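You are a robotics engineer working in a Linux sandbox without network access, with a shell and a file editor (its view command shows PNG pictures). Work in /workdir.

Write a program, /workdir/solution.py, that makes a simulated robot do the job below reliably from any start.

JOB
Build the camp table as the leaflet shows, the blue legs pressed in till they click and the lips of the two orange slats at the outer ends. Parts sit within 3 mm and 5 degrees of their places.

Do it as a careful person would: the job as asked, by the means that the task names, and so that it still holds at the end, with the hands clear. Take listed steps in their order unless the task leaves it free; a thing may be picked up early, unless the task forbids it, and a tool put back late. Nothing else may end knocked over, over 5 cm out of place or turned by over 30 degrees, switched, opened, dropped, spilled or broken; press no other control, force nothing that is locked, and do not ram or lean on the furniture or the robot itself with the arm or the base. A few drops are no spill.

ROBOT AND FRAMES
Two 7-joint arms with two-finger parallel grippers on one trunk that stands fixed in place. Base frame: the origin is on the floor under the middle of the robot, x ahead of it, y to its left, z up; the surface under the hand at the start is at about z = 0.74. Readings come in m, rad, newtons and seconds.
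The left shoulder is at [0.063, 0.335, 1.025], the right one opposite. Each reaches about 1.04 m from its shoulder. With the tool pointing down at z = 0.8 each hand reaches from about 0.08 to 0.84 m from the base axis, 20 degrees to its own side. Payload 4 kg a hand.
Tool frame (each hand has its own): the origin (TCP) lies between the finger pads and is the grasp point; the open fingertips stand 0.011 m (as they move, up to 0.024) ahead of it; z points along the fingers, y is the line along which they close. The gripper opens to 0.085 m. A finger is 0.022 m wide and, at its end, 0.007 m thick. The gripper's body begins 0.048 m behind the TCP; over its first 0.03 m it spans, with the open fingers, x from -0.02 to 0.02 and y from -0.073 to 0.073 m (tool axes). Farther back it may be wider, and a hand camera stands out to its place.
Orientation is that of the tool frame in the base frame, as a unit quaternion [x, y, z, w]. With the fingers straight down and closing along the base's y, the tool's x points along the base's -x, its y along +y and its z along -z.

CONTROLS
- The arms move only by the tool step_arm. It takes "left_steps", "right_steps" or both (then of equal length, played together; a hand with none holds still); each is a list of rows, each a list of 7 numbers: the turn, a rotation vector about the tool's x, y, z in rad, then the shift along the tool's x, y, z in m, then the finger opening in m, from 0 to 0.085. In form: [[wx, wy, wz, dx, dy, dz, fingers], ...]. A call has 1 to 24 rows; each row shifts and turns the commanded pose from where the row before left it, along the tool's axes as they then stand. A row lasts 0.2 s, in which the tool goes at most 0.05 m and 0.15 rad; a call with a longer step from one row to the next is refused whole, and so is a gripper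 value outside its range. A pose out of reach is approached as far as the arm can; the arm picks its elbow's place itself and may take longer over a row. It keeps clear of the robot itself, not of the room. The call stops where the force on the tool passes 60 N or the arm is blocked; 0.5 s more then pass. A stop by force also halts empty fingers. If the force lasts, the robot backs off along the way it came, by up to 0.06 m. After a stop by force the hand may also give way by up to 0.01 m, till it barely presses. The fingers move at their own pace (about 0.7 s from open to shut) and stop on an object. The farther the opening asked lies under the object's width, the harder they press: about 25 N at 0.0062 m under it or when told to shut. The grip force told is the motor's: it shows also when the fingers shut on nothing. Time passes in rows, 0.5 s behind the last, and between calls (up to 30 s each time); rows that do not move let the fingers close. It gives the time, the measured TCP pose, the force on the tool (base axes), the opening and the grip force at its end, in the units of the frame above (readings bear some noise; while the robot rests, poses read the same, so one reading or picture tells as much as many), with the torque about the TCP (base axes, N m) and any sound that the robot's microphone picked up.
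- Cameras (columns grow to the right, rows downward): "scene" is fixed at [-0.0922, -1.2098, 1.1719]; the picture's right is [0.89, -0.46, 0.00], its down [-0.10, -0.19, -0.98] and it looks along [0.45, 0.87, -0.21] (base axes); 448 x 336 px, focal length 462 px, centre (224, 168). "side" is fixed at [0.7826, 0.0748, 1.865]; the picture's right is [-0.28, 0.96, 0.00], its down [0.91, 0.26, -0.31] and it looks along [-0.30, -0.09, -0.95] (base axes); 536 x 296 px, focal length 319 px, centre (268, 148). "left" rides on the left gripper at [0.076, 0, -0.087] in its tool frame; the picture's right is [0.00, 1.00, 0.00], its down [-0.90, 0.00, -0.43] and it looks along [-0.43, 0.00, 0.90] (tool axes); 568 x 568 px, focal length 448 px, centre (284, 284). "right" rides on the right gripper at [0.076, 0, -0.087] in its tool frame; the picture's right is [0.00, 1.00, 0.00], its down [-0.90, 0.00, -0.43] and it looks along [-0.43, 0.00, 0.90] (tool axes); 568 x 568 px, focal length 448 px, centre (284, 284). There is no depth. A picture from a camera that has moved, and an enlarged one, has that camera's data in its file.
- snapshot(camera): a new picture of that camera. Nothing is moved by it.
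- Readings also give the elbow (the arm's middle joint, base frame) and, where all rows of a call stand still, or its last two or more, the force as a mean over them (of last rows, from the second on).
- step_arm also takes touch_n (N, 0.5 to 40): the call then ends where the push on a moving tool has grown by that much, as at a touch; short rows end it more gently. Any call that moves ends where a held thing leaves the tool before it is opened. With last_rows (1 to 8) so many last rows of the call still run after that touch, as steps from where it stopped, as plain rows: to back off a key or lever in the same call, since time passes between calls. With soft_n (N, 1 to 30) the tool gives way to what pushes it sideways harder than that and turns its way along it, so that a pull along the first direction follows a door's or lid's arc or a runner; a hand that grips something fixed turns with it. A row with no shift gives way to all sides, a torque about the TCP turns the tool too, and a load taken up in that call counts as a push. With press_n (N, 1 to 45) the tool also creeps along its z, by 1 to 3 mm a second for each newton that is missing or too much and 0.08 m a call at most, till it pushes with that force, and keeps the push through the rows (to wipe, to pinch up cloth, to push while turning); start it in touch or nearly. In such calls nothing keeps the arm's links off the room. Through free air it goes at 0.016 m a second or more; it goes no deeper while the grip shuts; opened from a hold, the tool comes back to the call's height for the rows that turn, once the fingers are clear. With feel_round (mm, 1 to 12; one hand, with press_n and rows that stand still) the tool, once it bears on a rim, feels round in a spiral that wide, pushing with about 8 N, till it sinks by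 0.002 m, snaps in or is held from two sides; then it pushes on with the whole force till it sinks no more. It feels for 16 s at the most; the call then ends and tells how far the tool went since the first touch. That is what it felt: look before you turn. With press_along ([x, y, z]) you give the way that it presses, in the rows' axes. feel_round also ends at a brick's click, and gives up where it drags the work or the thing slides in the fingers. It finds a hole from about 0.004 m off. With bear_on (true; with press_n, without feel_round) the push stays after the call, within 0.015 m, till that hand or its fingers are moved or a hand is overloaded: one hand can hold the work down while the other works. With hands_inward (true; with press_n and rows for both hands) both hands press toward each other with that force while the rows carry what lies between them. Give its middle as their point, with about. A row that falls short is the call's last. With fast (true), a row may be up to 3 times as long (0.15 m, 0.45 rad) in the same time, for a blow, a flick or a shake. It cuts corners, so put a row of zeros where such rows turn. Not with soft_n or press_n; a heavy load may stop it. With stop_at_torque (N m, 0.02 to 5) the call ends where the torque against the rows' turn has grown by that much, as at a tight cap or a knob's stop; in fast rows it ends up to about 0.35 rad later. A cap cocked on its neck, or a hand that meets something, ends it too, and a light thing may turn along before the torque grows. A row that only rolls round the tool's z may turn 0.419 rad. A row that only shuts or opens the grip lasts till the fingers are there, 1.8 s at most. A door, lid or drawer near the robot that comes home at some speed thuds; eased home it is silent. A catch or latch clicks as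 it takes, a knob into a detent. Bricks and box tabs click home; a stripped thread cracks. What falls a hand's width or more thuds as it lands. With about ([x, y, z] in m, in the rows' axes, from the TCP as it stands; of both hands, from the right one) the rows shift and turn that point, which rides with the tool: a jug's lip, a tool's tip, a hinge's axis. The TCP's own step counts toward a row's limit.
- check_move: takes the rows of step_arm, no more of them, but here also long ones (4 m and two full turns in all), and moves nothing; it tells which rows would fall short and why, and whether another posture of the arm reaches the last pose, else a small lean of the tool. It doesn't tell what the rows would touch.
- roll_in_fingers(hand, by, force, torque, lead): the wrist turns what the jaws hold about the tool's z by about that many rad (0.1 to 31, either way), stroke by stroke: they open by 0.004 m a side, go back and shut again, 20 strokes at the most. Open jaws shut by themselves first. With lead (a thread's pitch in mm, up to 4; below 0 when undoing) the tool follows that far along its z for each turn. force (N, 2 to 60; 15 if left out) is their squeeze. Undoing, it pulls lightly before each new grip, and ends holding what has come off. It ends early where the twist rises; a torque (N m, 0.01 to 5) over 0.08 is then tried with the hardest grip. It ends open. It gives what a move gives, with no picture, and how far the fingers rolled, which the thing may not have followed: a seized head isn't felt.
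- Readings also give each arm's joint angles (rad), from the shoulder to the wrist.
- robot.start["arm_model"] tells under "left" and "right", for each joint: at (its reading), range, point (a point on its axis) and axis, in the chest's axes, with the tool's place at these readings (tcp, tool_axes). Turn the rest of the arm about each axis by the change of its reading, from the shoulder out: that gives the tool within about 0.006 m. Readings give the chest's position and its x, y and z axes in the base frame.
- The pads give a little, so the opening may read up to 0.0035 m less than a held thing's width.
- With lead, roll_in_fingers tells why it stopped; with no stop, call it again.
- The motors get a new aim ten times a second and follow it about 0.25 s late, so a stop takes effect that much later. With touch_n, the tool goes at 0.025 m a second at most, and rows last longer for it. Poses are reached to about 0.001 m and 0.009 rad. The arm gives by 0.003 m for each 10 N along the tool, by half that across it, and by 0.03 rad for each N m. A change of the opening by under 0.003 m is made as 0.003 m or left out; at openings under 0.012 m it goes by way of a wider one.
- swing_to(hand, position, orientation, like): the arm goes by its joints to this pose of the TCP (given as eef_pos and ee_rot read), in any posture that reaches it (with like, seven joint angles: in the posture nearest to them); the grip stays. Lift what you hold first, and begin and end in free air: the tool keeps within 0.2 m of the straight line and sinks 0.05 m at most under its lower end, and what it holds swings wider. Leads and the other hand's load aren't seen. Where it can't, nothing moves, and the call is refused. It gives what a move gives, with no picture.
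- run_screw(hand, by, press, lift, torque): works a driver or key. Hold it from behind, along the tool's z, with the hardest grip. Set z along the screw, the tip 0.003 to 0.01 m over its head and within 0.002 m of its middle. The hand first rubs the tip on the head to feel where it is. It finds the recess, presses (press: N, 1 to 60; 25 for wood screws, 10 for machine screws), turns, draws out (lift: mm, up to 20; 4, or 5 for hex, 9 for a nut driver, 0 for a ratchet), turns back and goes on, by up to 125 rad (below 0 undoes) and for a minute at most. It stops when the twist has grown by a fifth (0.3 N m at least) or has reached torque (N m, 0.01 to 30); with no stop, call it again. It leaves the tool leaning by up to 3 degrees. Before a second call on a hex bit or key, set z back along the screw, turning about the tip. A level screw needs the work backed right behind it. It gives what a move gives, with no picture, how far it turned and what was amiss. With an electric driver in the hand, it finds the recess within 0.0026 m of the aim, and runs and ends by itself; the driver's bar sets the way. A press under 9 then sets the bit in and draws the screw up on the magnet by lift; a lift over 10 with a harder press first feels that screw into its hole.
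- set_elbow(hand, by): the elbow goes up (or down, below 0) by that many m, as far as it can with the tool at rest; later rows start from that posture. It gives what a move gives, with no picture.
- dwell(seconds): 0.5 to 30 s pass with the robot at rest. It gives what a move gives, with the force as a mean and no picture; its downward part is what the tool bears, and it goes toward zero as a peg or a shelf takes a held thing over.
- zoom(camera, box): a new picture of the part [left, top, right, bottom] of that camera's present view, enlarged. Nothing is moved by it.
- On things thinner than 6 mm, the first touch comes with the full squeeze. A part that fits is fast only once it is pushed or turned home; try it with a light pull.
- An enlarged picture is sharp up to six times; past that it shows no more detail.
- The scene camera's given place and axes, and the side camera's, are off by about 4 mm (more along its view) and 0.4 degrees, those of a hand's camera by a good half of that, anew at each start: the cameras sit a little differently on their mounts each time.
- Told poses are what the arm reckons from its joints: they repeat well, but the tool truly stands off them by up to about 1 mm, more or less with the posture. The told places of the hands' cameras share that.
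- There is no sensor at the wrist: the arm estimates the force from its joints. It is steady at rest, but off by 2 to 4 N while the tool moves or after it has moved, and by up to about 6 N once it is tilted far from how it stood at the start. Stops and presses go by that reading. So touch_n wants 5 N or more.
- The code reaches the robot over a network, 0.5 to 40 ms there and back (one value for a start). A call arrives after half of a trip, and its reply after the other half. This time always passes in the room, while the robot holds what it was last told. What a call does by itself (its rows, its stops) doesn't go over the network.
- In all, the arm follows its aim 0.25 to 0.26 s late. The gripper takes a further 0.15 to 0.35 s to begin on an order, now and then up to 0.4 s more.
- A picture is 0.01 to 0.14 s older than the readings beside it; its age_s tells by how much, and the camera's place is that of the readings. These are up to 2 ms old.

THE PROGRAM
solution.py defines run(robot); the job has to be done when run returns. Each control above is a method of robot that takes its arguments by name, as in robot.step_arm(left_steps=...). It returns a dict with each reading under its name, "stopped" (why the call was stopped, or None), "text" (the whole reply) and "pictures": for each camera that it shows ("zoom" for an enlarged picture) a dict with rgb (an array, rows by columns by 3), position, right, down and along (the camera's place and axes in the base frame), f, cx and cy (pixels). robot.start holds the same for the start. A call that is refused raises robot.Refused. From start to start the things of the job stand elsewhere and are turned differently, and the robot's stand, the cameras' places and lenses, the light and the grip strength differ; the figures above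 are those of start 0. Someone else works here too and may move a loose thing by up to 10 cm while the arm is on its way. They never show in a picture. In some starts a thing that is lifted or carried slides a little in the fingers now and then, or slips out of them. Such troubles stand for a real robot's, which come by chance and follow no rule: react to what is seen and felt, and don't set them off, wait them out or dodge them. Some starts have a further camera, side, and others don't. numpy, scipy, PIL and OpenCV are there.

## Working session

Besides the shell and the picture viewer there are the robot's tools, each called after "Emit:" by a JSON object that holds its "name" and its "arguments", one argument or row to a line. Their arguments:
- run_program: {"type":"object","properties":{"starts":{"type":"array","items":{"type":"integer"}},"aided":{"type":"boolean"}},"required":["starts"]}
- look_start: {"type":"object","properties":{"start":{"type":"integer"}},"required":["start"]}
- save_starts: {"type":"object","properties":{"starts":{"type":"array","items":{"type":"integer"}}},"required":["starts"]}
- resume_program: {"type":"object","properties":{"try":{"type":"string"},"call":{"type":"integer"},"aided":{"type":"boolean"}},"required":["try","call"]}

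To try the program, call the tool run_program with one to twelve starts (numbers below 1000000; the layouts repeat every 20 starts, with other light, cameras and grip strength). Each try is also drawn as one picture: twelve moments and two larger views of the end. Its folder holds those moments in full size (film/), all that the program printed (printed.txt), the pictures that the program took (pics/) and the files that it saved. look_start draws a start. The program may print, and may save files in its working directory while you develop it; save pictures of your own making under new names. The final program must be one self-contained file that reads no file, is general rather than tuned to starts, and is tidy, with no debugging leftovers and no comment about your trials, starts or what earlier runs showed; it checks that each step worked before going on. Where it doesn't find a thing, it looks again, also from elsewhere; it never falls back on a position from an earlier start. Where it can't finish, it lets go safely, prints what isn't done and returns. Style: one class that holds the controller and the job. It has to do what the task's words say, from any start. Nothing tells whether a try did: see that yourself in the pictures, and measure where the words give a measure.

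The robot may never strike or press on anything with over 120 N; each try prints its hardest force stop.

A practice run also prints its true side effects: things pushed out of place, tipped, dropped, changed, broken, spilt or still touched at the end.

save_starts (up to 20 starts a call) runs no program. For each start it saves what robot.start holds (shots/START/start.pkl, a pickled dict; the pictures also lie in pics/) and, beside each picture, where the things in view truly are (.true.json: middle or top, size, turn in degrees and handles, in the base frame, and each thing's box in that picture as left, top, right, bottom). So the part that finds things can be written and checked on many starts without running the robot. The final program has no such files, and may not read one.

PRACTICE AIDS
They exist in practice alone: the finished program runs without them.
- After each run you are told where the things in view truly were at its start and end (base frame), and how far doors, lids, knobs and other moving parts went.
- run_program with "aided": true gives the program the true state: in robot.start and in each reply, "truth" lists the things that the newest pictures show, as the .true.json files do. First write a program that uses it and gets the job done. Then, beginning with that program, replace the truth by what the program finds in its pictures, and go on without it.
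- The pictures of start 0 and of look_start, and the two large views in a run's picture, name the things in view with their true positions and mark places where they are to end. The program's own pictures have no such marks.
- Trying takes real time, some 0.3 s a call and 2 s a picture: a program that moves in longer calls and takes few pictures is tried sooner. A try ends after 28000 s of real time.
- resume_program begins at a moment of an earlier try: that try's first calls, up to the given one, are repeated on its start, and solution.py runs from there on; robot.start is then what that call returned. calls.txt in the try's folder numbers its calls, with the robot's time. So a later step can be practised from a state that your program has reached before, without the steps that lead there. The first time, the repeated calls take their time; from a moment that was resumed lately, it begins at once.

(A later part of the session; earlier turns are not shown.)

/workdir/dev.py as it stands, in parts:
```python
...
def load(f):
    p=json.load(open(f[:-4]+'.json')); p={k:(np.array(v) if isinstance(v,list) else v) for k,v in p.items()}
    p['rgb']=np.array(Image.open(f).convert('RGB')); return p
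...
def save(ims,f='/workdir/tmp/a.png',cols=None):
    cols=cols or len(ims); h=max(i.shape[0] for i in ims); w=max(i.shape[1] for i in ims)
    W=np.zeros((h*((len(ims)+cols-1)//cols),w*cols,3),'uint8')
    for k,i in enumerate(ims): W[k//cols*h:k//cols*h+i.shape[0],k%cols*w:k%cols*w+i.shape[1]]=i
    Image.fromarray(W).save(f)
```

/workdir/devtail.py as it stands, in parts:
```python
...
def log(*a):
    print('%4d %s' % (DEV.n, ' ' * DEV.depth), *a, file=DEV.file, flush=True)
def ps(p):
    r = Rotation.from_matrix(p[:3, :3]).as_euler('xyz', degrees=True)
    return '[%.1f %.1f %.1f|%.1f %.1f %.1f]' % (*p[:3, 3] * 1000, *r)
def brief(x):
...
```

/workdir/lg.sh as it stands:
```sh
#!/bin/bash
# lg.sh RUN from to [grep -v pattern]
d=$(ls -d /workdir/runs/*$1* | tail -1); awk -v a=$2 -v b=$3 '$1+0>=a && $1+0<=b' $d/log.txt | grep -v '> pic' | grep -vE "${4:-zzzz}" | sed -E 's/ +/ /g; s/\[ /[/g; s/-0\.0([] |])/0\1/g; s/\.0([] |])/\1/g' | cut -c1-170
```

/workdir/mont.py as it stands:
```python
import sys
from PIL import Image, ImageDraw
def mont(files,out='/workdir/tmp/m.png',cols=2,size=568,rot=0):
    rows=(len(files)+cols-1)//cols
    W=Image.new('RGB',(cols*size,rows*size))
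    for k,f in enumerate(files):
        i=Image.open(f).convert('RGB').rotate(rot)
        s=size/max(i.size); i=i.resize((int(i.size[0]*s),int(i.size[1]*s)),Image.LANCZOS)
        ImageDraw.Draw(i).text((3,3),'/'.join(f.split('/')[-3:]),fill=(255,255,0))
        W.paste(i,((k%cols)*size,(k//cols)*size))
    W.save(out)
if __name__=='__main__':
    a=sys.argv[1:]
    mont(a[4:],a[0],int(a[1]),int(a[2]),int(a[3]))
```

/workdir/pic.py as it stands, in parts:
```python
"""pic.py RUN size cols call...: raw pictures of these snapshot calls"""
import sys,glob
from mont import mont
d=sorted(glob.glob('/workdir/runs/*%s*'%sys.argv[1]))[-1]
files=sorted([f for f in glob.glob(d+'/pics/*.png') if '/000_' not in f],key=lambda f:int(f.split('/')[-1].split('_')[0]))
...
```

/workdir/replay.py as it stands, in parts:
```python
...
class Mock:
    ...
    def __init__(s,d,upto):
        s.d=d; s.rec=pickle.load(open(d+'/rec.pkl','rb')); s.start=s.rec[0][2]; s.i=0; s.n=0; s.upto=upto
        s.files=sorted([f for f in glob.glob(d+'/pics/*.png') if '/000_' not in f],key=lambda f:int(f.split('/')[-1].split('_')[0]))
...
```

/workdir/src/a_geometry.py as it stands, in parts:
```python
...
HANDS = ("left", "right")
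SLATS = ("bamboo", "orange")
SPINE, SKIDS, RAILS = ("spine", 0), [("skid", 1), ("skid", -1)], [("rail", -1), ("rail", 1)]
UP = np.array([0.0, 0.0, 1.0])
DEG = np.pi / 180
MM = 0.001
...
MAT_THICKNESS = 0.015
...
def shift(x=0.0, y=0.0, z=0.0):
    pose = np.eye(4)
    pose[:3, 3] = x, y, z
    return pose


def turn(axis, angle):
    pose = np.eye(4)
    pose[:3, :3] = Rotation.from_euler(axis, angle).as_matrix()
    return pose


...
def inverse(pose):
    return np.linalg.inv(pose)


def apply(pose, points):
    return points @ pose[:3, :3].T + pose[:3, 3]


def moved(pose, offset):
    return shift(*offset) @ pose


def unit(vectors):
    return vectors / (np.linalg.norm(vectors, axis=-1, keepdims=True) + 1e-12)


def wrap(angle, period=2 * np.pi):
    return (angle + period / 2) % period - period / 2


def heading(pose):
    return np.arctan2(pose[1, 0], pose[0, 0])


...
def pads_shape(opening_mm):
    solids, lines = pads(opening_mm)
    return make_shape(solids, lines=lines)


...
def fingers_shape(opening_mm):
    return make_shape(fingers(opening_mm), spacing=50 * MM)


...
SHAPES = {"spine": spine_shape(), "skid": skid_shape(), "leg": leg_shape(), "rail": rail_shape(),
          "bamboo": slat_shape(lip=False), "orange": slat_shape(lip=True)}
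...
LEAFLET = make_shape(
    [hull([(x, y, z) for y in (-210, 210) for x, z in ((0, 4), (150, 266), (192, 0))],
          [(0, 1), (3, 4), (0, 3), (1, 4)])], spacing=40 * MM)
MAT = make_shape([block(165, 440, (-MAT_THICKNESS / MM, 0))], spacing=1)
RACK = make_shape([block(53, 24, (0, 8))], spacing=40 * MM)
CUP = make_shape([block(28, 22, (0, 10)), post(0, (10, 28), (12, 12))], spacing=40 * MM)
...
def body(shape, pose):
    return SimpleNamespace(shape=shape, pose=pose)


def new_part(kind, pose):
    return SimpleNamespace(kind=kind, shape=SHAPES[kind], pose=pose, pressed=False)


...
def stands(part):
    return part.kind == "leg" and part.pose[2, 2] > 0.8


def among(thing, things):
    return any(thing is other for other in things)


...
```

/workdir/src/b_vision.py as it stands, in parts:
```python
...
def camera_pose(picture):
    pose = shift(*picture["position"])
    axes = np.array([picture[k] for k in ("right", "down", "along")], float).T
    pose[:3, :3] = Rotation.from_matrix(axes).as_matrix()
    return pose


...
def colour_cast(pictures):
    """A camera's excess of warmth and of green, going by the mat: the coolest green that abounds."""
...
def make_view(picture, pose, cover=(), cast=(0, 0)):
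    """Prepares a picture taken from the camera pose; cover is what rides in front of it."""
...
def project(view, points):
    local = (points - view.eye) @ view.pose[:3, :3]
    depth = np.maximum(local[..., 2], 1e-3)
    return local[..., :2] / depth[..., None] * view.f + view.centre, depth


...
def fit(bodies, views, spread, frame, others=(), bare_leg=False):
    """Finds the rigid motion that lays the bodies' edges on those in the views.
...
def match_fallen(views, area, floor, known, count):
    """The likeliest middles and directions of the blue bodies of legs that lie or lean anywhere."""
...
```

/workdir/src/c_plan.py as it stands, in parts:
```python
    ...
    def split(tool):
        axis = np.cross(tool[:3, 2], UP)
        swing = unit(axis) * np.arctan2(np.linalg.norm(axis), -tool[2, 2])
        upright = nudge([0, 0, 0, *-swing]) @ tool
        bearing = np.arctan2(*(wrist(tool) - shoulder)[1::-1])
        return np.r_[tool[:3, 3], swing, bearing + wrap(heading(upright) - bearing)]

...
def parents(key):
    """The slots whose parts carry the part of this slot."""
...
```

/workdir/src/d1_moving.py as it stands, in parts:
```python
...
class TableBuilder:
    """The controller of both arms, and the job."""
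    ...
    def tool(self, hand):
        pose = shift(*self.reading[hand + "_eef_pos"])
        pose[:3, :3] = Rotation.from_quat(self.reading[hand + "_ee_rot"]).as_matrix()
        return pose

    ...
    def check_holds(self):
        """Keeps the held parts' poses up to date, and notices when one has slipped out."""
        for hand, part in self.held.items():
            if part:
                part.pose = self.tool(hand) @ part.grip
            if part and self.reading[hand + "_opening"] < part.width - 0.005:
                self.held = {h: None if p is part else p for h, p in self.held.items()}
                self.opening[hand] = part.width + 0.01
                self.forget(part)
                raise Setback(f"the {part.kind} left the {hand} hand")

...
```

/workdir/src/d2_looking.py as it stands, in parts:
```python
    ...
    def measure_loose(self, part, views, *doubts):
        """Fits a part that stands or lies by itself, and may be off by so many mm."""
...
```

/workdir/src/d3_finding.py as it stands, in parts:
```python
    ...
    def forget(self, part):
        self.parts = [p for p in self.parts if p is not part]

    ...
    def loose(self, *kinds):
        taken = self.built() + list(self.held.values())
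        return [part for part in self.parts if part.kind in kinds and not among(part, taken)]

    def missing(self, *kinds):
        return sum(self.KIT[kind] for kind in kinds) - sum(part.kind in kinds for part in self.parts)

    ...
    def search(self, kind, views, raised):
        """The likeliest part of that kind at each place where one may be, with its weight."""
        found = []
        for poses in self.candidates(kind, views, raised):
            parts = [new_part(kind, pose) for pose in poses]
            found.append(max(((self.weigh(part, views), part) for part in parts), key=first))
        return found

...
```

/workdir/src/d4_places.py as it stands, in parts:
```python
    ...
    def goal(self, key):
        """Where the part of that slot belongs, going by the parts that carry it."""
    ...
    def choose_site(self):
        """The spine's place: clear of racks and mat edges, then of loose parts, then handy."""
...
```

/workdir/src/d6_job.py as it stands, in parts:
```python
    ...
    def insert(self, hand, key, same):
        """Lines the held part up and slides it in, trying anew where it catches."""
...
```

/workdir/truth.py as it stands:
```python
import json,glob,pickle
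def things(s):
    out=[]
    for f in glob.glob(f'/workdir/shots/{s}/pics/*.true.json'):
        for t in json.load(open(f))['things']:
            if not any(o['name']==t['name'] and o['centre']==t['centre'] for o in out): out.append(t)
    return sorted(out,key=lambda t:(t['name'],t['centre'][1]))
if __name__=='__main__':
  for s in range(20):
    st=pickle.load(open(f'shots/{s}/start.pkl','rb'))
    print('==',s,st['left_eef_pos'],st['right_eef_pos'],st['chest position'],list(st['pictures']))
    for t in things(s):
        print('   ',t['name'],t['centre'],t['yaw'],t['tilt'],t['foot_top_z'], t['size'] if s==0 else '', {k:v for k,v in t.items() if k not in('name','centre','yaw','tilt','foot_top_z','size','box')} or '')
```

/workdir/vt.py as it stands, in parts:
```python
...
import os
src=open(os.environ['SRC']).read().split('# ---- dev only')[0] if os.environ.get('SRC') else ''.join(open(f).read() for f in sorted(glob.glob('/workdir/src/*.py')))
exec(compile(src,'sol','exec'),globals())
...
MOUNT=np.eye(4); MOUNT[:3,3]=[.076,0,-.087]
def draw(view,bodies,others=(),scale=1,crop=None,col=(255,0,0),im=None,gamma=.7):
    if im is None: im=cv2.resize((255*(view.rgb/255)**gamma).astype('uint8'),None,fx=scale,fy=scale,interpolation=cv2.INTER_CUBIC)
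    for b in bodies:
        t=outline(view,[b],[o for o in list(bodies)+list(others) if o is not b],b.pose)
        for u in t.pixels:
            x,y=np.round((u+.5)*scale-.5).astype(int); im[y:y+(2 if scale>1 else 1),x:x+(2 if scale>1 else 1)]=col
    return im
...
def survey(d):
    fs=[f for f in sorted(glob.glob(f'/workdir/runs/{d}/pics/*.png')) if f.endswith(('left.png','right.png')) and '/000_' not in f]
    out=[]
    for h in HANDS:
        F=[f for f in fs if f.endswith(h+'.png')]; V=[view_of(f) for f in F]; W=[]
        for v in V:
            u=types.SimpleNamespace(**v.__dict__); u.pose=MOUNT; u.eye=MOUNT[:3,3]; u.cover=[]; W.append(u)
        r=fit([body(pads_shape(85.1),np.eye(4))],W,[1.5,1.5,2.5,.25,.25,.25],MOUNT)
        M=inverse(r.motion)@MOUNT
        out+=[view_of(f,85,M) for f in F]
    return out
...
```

```bash
cd /workdir && cat pic.py; cat > tmp/st.py <<'E'
"""state(run, call): a TableBuilder with the model as the log has it"""
import sys,os,re,pickle; sys.path.insert(0,"/workdir"); os.environ['NEW']='1'
from vt import *
from PIL import Image
def rundir(x): return sorted(glob.glob('/workdir/runs/*%s*'%x))[-1]
def P(s):
    v=[float(x) for x in s.replace('|',' ').split()]; p=shift(*np.array(v[:3])/1000); p[:3,:3]=Rotation.from_euler('xyz',v[3:],degrees=True).as_matrix(); return p
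def ps(p):
    r = Rotation.from_matrix(p[:3, :3]).as_euler('xyz', degrees=True)
    return '[%.1f %.1f %.1f|%.1f %.1f %.1f]' % (*p[:3, 3] * 1000, *r)
def state(run,call):
    d=rundir(run); rec=pickle.load(open(d+'/rec.pkl','rb'))
    b=TableBuilder(SimpleNamespace(start=rec[0][2])); L=[l for l in open(d+'/log.txt') if l.split()[0].isdigit() and int(l.split()[0])<=call]
    rec=[r for r in rec if not isinstance(r[2],str)]
    b.reading=next(r[2] for r in rec[call::-1] if 'left_opening' in r[2]); b.aim={h:b.tool(h) for h in HANDS}
    lines=[l for l in L if " missing [" in l]; parse=lambda l:[new_part(k,P(s)) for k,s in re.findall(r'(\w+)\[([^\]|]*\|[^\]]*)\]',l)]
    m=re.findall(r'\[([^\]\[|]*\|[^\]]*)\]',[l for l in L if '  mat [' in l][0]); b.mat=body(MAT,P(m[0])); top=b.mat.pose[2,3]; b.table=top-MAT_THICKNESS
    b.fixtures=[body(LEAFLET,P(x)) for x in m[1:]]; b.parts=parse(lines[0])
    for part in b.loose(*SLATS)+list(filter(stands,b.parts)):
        b.fixtures.append(body(CUP if part.kind=='leg' else RACK,shift(*part.pose[:2,3],top)@turn('z',heading(b.mat.pose))))
    b.choose_site(); b.parts=parse(lines[-1]); miss=eval(lines[-1].split('missing')[1])
    sp=[re.search(r'\[([^\]]*)\]',l).group(1) for l in L if re.search(r' fit spine\S* v\d+ ',l) and 'BAD' not in l]
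    for key in b.slots:
        if b.missing(key[0])>(key[0] in miss) and all(b.slots[k] for k in parents(key)):
            pose=b.goal(key)
            if key==SPINE: s=P(sp[-1]); pose=shift(*s[:2,3],pose[2,3])@turn('z',heading(pose)+wrap(heading(s)-heading(pose),np.pi))
            b.slots[key]=new_part(key[0],pose); b.parts.append(b.slots[key])
    return b
def pics(run):
    d=rundir(run); rec=[r for r in pickle.load(open(d+'/rec.pkl','rb')) if not isinstance(r[2],str)]
    fs=sorted([f for f in glob.glob(d+'/pics/*.png') if '/000_' not in f],key=lambda f:int(f.split('/')[-1].split('_')[0]))
    return {n:(f,next(r[2] for r in rec[n::-1] if 'left_opening' in r[2])) for n,f in zip([i for i,r in enumerate(rec) if r[0]=='snapshot'],fs)}
_cal={}
def views(run,a,b=None):
    D=pics(run); out=[]
    if run not in _cal:
        _cal[run]={}
        for h in HANDS:
            Q=[load(f) for f,_ in D.values() if f.endswith(h+'.png')][:5]
            res=fit([body(pads_shape(85.1),np.eye(4))],[make_view(p,MOUNT) for p in Q],(1.6, 1.6, 2.6, 0.25, 0.25, 0.25),MOUNT); _cal[run][h]=inverse(res.motion)@MOUNT,colour_cast(Q)
    for n in (a if b is None else [n for n in D if a<=n<=b]):
        f,r=D[n]; h='left' if f.endswith('left.png') else 'right'; p=load(f); tool=camera_pose(p)@inverse(MOUNT); M,C=_cal[run][h]
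        v=make_view(p,tool@M,[body(fingers_shape(round(r[h+'_opening']*1000)),tool)],C); v.tool=tool; v.n=n; out.append(v)
    return out
def show(V,things,size=420,cols=3,at=None,half=130,name='a'):
    ims=[]
    for v in V:
        im=draw(v,things,scale=2) if things else cv2.resize(v.rgb,None,fx=2,fy=2)
        if at is not None:
            u=np.clip(project(v,np.array([at]))[0][0].astype(int),half,568-half)*2; im=im[u[1]-2*half:u[1]+2*half,u[0]-2*half:u[0]+2*half]
        im=cv2.resize(im,(size,size),interpolation=cv2.INTER_AREA); cv2.putText(im,str(v.n),(4,16),0,.5,(255,255,0)); ims.append(im)
    while len(ims)%cols: ims.append(ims[0]*0)
    Image.fromarray(np.vstack([np.hstack(ims[i:i+cols]) for i in range(0,len(ims),cols)])).save('/workdir/tmp/%s.png'%name)
E
cd tmp; cat > t1.py <<'E'
from st import *
b=state('022_start101',200); V=views('022_start101',187,200); print([v.n for v in V])
show(V,b.parts,at=(.52,-.07,.77),cols=4,size=350)
E
python t1.py
```

```text
"""pic.py RUN size cols call...: raw pictures of these snapshot calls"""
import sys,glob
from mont import mont
d=sorted(glob.glob('/workdir/runs/*%s*'%sys.argv[1]))[-1]
files=sorted([f for f in glob.glob(d+'/pics/*.png') if '/000_' not in f],key=lambda f:int(f.split('/')[-1].split('_')[0]))
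calls=[int(l.split()[0]) for l in open(d+'/calls.txt') if 'snapshot' in l]
M=dict(zip(calls,files))
if __name__=='__main__':
    mont([M[int(c)] for c in sys.argv[4:]],'/workdir/tmp/a.png',int(sys.argv[3]),int(sys.argv[2]))
    print([M[int(c)] for c in sys.argv[4:]])
[191, 194, 197, 200]
```

View /workdir/tmp/a.png

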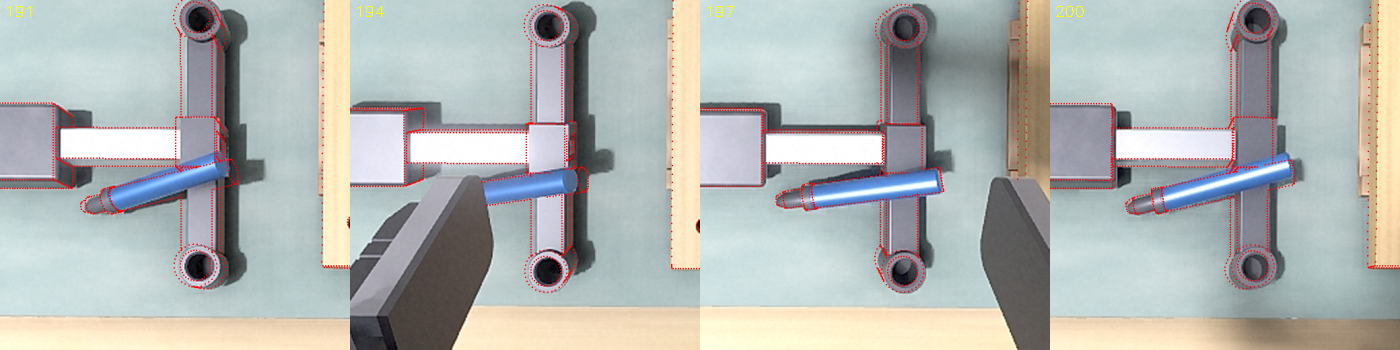

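```bash
cd /workdir && ./lg.sh 022_start101 200 200 | grep -E 'fit leg|weight' | cut -c1-120 | head -30; cd tmp; cat > t1.py <<'E'
from st import *
b=state('022_start101',200); V=views('022_start101',187,200)
leg=[p for p in b.loose('leg') if not stands(p)][0]; p0=leg.pose
for i in range(3):
    r=b.measure_loose(leg,V,5,10); leg.pose=r.poses[0]; print(ps(leg.pose),r.count,'%.2f'%r.share)
for dz,dp in ((5,5),(8,8),(10,12)):
    leg.pose=moved(p0,(0,0,dz*MM)); ax=unit(np.cross(UP,leg.pose[:3,2])); leg.pose[:3,:3]=Rotation.from_rotvec(ax*dp*DEG).as_matrix()@leg.pose[:3,:3]
    r=b.measure_loose(leg,V,3); leg.pose=r.poses[0]; print(ps(leg.pose),r.count,'%.2f'%r.share)
b.forget(leg)
c=apply(b.mat.pose,b.mat.shape.corners); lo,hi=c.min(0),c.max(0)
for m,a in match_fallen(V,(lo[0]-.03,hi[0]+.22,lo[1]-.12,hi[1]+.12),b.mat.pose[2,3],[t for t in b.parts+b.fixtures if among(t.shape,(LEAFLET,SHAPES['leg']))],3): print(m,a)
show(V,[leg],at=(.52,-.07,.77),cols=4,size=350,half=80)
E
python t1.py
```

```text
 200 sfit leg v4 [519 -69.5 765.9|0.3 -0.4 0] d [-0.4 2.5 0.5] 0.4 n761 s0.14 BAD
 200 sfit leg v4 [522.4 -71.2 755.3|-0.3 0.1 0] d [3.1 0.8 -0.1] 0.3 n740 s0.13 BAD
 200 sfit leg v4 [520.1 -105.2 781|179.5 77.4 -80.6] d [-2.3 -3.4 8.1] 5.3 n655 s0.45 
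 200 weight 92 leg[520.1 -105.2 781|179.5 77.4 -80.6]
 200 sfit leg v4 [507.2 -34.6 762.1|-0.3 76.1 -80.1] d [0. -1.8 11.1] 4 n814 s0.28 BAD
 200 sfit leg v4 [519 -105.4 765.3|-178.3 89.9 -79.3] d [-3.7 -1.9 2.6] 3.4 n690 s0.30 BAD
 200 sfit leg v4 [506 -31.8 763.4|179.1 89.8 103.3] d [-0.8 -0.7 0.7] 1.9 n714 s0.22 BAD
 200 fit leg v4 [474.9 -384.4 765.8|-0.1 0.2 0] d [-0.7 -1.3 0. ] 0.1 n17 s0.73 BAD
 200 fit leg v4 [530.7 -383.6 765.5|-0.1 0.1 0] d [-0. -0.1 0. ] 0 n9 s0.65 BAD
 200 fit leg v4 [520.1 -105.2 781.1|179.5 77.6 -80.7] d [0. -0. 0.] 0.2 n657 s0.45 
[518.9 -105.4 780.2|179.5 77.9 -81.1] 645 0.41
[518.9 -105.4 780.2|179.5 77.8 -81.0] 646 0.41
[518.9 -105.4 780.0|179.5 78.0 -81.1] 645 0.41
[519.0 -105.4 780.8|179.5 77.4 -81.0] 649 0.42
[519.1 -105.4 781.4|179.5 77.1 -80.9] 656 0.42
[519.1 -105.3 781.5|179.4 76.9 -80.9] 655 0.42
[ 0.514 -0.067  0.761] [ 0.211 -0.928  0.308]
```

View /workdir/tmp/a.png

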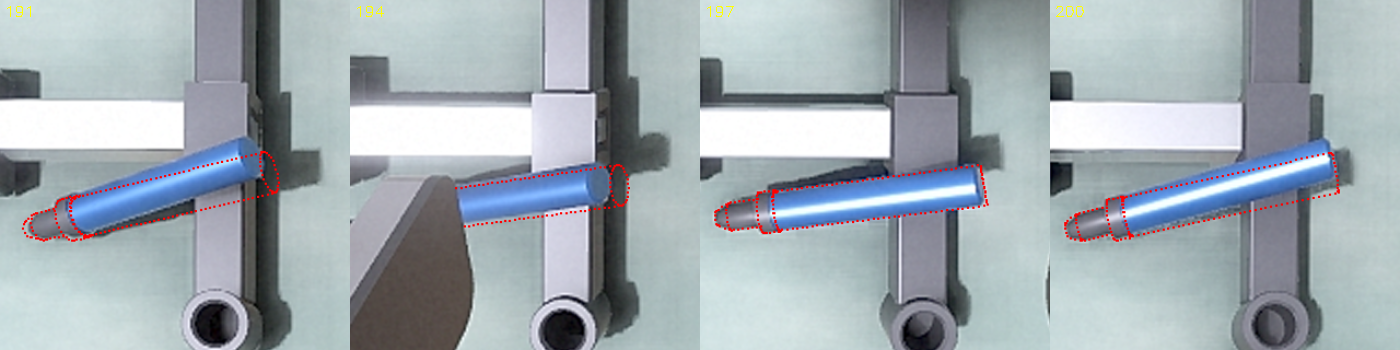

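```bash
cd /workdir && for s in 105 110; do echo == $s; ./lg.sh 022_start$s 430 3000 | grep -E 'SETBACK|DROP|END|SHORT|REFUSED|take (left|right)|set_down|fill|take = F' | cut -c1-150 | tail -52; done; grep -E 'missing' runs/022_start105/log.txt | tail -4 | cut -c1-400
```

```text
== 105
 454 fill (bamboo,1) t=669 clock=597
 454 take left bamboo[458.8 335.3 769|-1.5 0 0.5] way[0 0 21.5|180 0 0]58 
 465 SETBACK the left hand missed the bamboo
 526 fill (bamboo,1) t=823 clock=710
 526 SETBACK the bamboo can't be taken where it lies
 584 fill (bamboo,1) t=907 clock=815
 584 take left bamboo[461.1 318.8 769.2|-0.6 -0.1 -0.6] way[0 0 21.5|180 0 0]58 
 594 SETBACK the left hand missed the bamboo
 657 fill (bamboo,1) t=998 clock=918
 657 take left orange[469.3 257.5 770.8|-1.1 -0.2 -180] way[20 0 21.5|180 0 180]46 
 666 SETBACK the left hand met something on its way to the orange
 669 END t=1019
== 110
 433 DROP bamboo row 4 of 9
 437 SETBACK the bamboo left the right hand
 451 fill (bamboo,0) t=656 clock=596
 451 take right bamboo[531 -176.2 767.7|0.2 -1 -9] way[20 0 21.5|180 0 0]58 
 488 SETBACK the bamboo does not sit in its place
 513 SETBACK the rail does not sit in its place
 557 fill (rail,-1) t=809 clock=728
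 558 take right bamboo[533.3 -12 874.1|0 7.9 -3.4] way[0 0 21.5|180 0 0]58 
 568 set_down right [684 -75 761|0 0 58.5] 
 588 take right rail[461.9 -5.2 857.8|-0.9 4.1 86.7] way[0 0 17.6|180 0 0]38 
 623 fill (bamboo,0) t=898 clock=827
 623 take right bamboo[683.3 -76.4 760.4|0.2 -0.1 58.3] way[0 0 21.5|180 0 0]58 
 661 fill (bamboo,1) t=932 clock=868
 662 take left bamboo[559.5 244.6 771.7|0 0.4 -1.7] way[0 0 21.5|180 0 0]58 
 672 DROP bamboo row 3 of 10
 676 SETBACK the bamboo left the left hand
 702 fill (bamboo,1) t=995 clock=922
 702 take left bamboo[559.9 244.9 769.2|-0.4 0.2 -1.7] way[0 0 21.5|180 0 0]58 
 739 fill (bamboo,2) t=1026 clock=975
 739 take left bamboo[560.7 312.6 769.5|0.2 0.2 -1.5] way[0 0 21.5|180 0 0]58 
 749 DROP bamboo row 9 of 11
 753 SETBACK the bamboo left the left hand
 767 fill (bamboo,2) t=1056 clock=1012
 767 take left bamboo[537.7 109.5 863.2|-1.2 0.1 -3.2] way[0 0 21.5|180 0 0]58 
 803 fill (bamboo,-1) t=1085 clock=1056
 804 take right bamboo[545 -272.4 768.4|-0.3 0 -1.7] way[0 0 21.5|180 0 0]58 
 814 DROP bamboo row 2 of 10
 818 SETBACK the bamboo left the right hand
 844 fill (bamboo,-1) t=1132 clock=1107
 844 take right bamboo[545.5 -275.1 768.8|-0.3 -0.2 -2.8] way[0 0 21.5|180 0 0]58 
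 884 fill (bamboo,-2) t=1165 clock=1165
 885 take left bamboo[562.9 380.5 768.3|-0.6 0.1 -1.5] way[0 0 21.5|180 0 0]58 
 899 SETBACK the bamboo left the left hand
 925 fill (bamboo,-2) t=1221 clock=1218
 925 take left bamboo[553.5 290.6 769.3|-0.6 0 -1] way[0 0 21.5|180 0 0]58 
 965 fill (orange,3) t=1262 clock=1276
 965 take left orange[557.2 176.6 769.9|0.9 -0.1 178.4] way[0 0 21.5|180 0 180]58 
 975 DROP orange row 1 of 29
 979 SETBACK the orange left the left hand
1005 fill (orange,3) t=1312 clock=1327
1005 take left orange[672.3 469.8 758.3|152.6 0.5 179.8] way[-20 0 -21.5|0 0 -180]58 
1015 SETBACK the left hand missed the orange
1042 fill (orange,3) t=1377 clock=1398
1042 SETBACK the orange can't be taken where it lies
1100 fill (orange,3) t=1429 clock=1499
1100 SETBACK the orange can't be taken where it lies
1160 fill (orange,3) t=1477 clock=1586
1160 SETBACK the orange can't be taken where it lies
1161 END t=1483
 454      orange[468.2 -226.6 769.1|0.6 0.0 -179.9] orange[467.4 291.4 769.5|0.5 0.0 -179.9] bamboo[467.8 -159.0 769.0|0.0 0.0 -0.0] bamboo[467.3 427.4 768.9|-0.3 0.0 0.1] bamboo[467.2 495.6 768.6|0.0 -0.1 0.0] bamboo[458.8 335.3 769.0|-1.5 -0.0 0.5] missing []
 526      orange[468.1 -226.9 768.9|0.5 0.1 -179.9] orange[468.9 278.9 769.8|0.2 0.0 179.8] bamboo[468.0 -158.8 769.3|0.0 -0.1 0.1] bamboo[467.4 427.0 769.5|-0.6 0.1 0.1] bamboo[467.3 495.1 769.4|-0.2 -0.1 0.0] bamboo[461.0 318.6 769.2|-2.6 -0.1 -0.5] missing []
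 584      orange[467.9 -227.0 769.2|0.5 -0.1 -179.9] orange[469.0 278.9 769.6|-0.1 0.0 179.9] bamboo[467.8 -158.9 769.3|0.1 -0.0 0.1] bamboo[467.4 427.0 769.3|-0.1 0.0 0.1] bamboo[467.3 495.1 769.3|-0.0 -0.0 0.0] bamboo[461.1 318.8 769.2|-0.6 -0.1 -0.6] missing []
 657      orange[468.0 -227.0 769.1|0.4 0.0 -179.9] orange[469.3 257.5 770.8|-1.1 -0.2 -180.0] bamboo[467.8 -158.9 769.2|0.3 0.0 0.1] bamboo[467.2 427.0 769.0|-0.2 -0.0 0.1] bamboo[467.1 495.1 768.6|-0.2 -0.1 0.0] bamboo[457.0 -309.4 755.9|18.3 0.0 0.6] missing []
```

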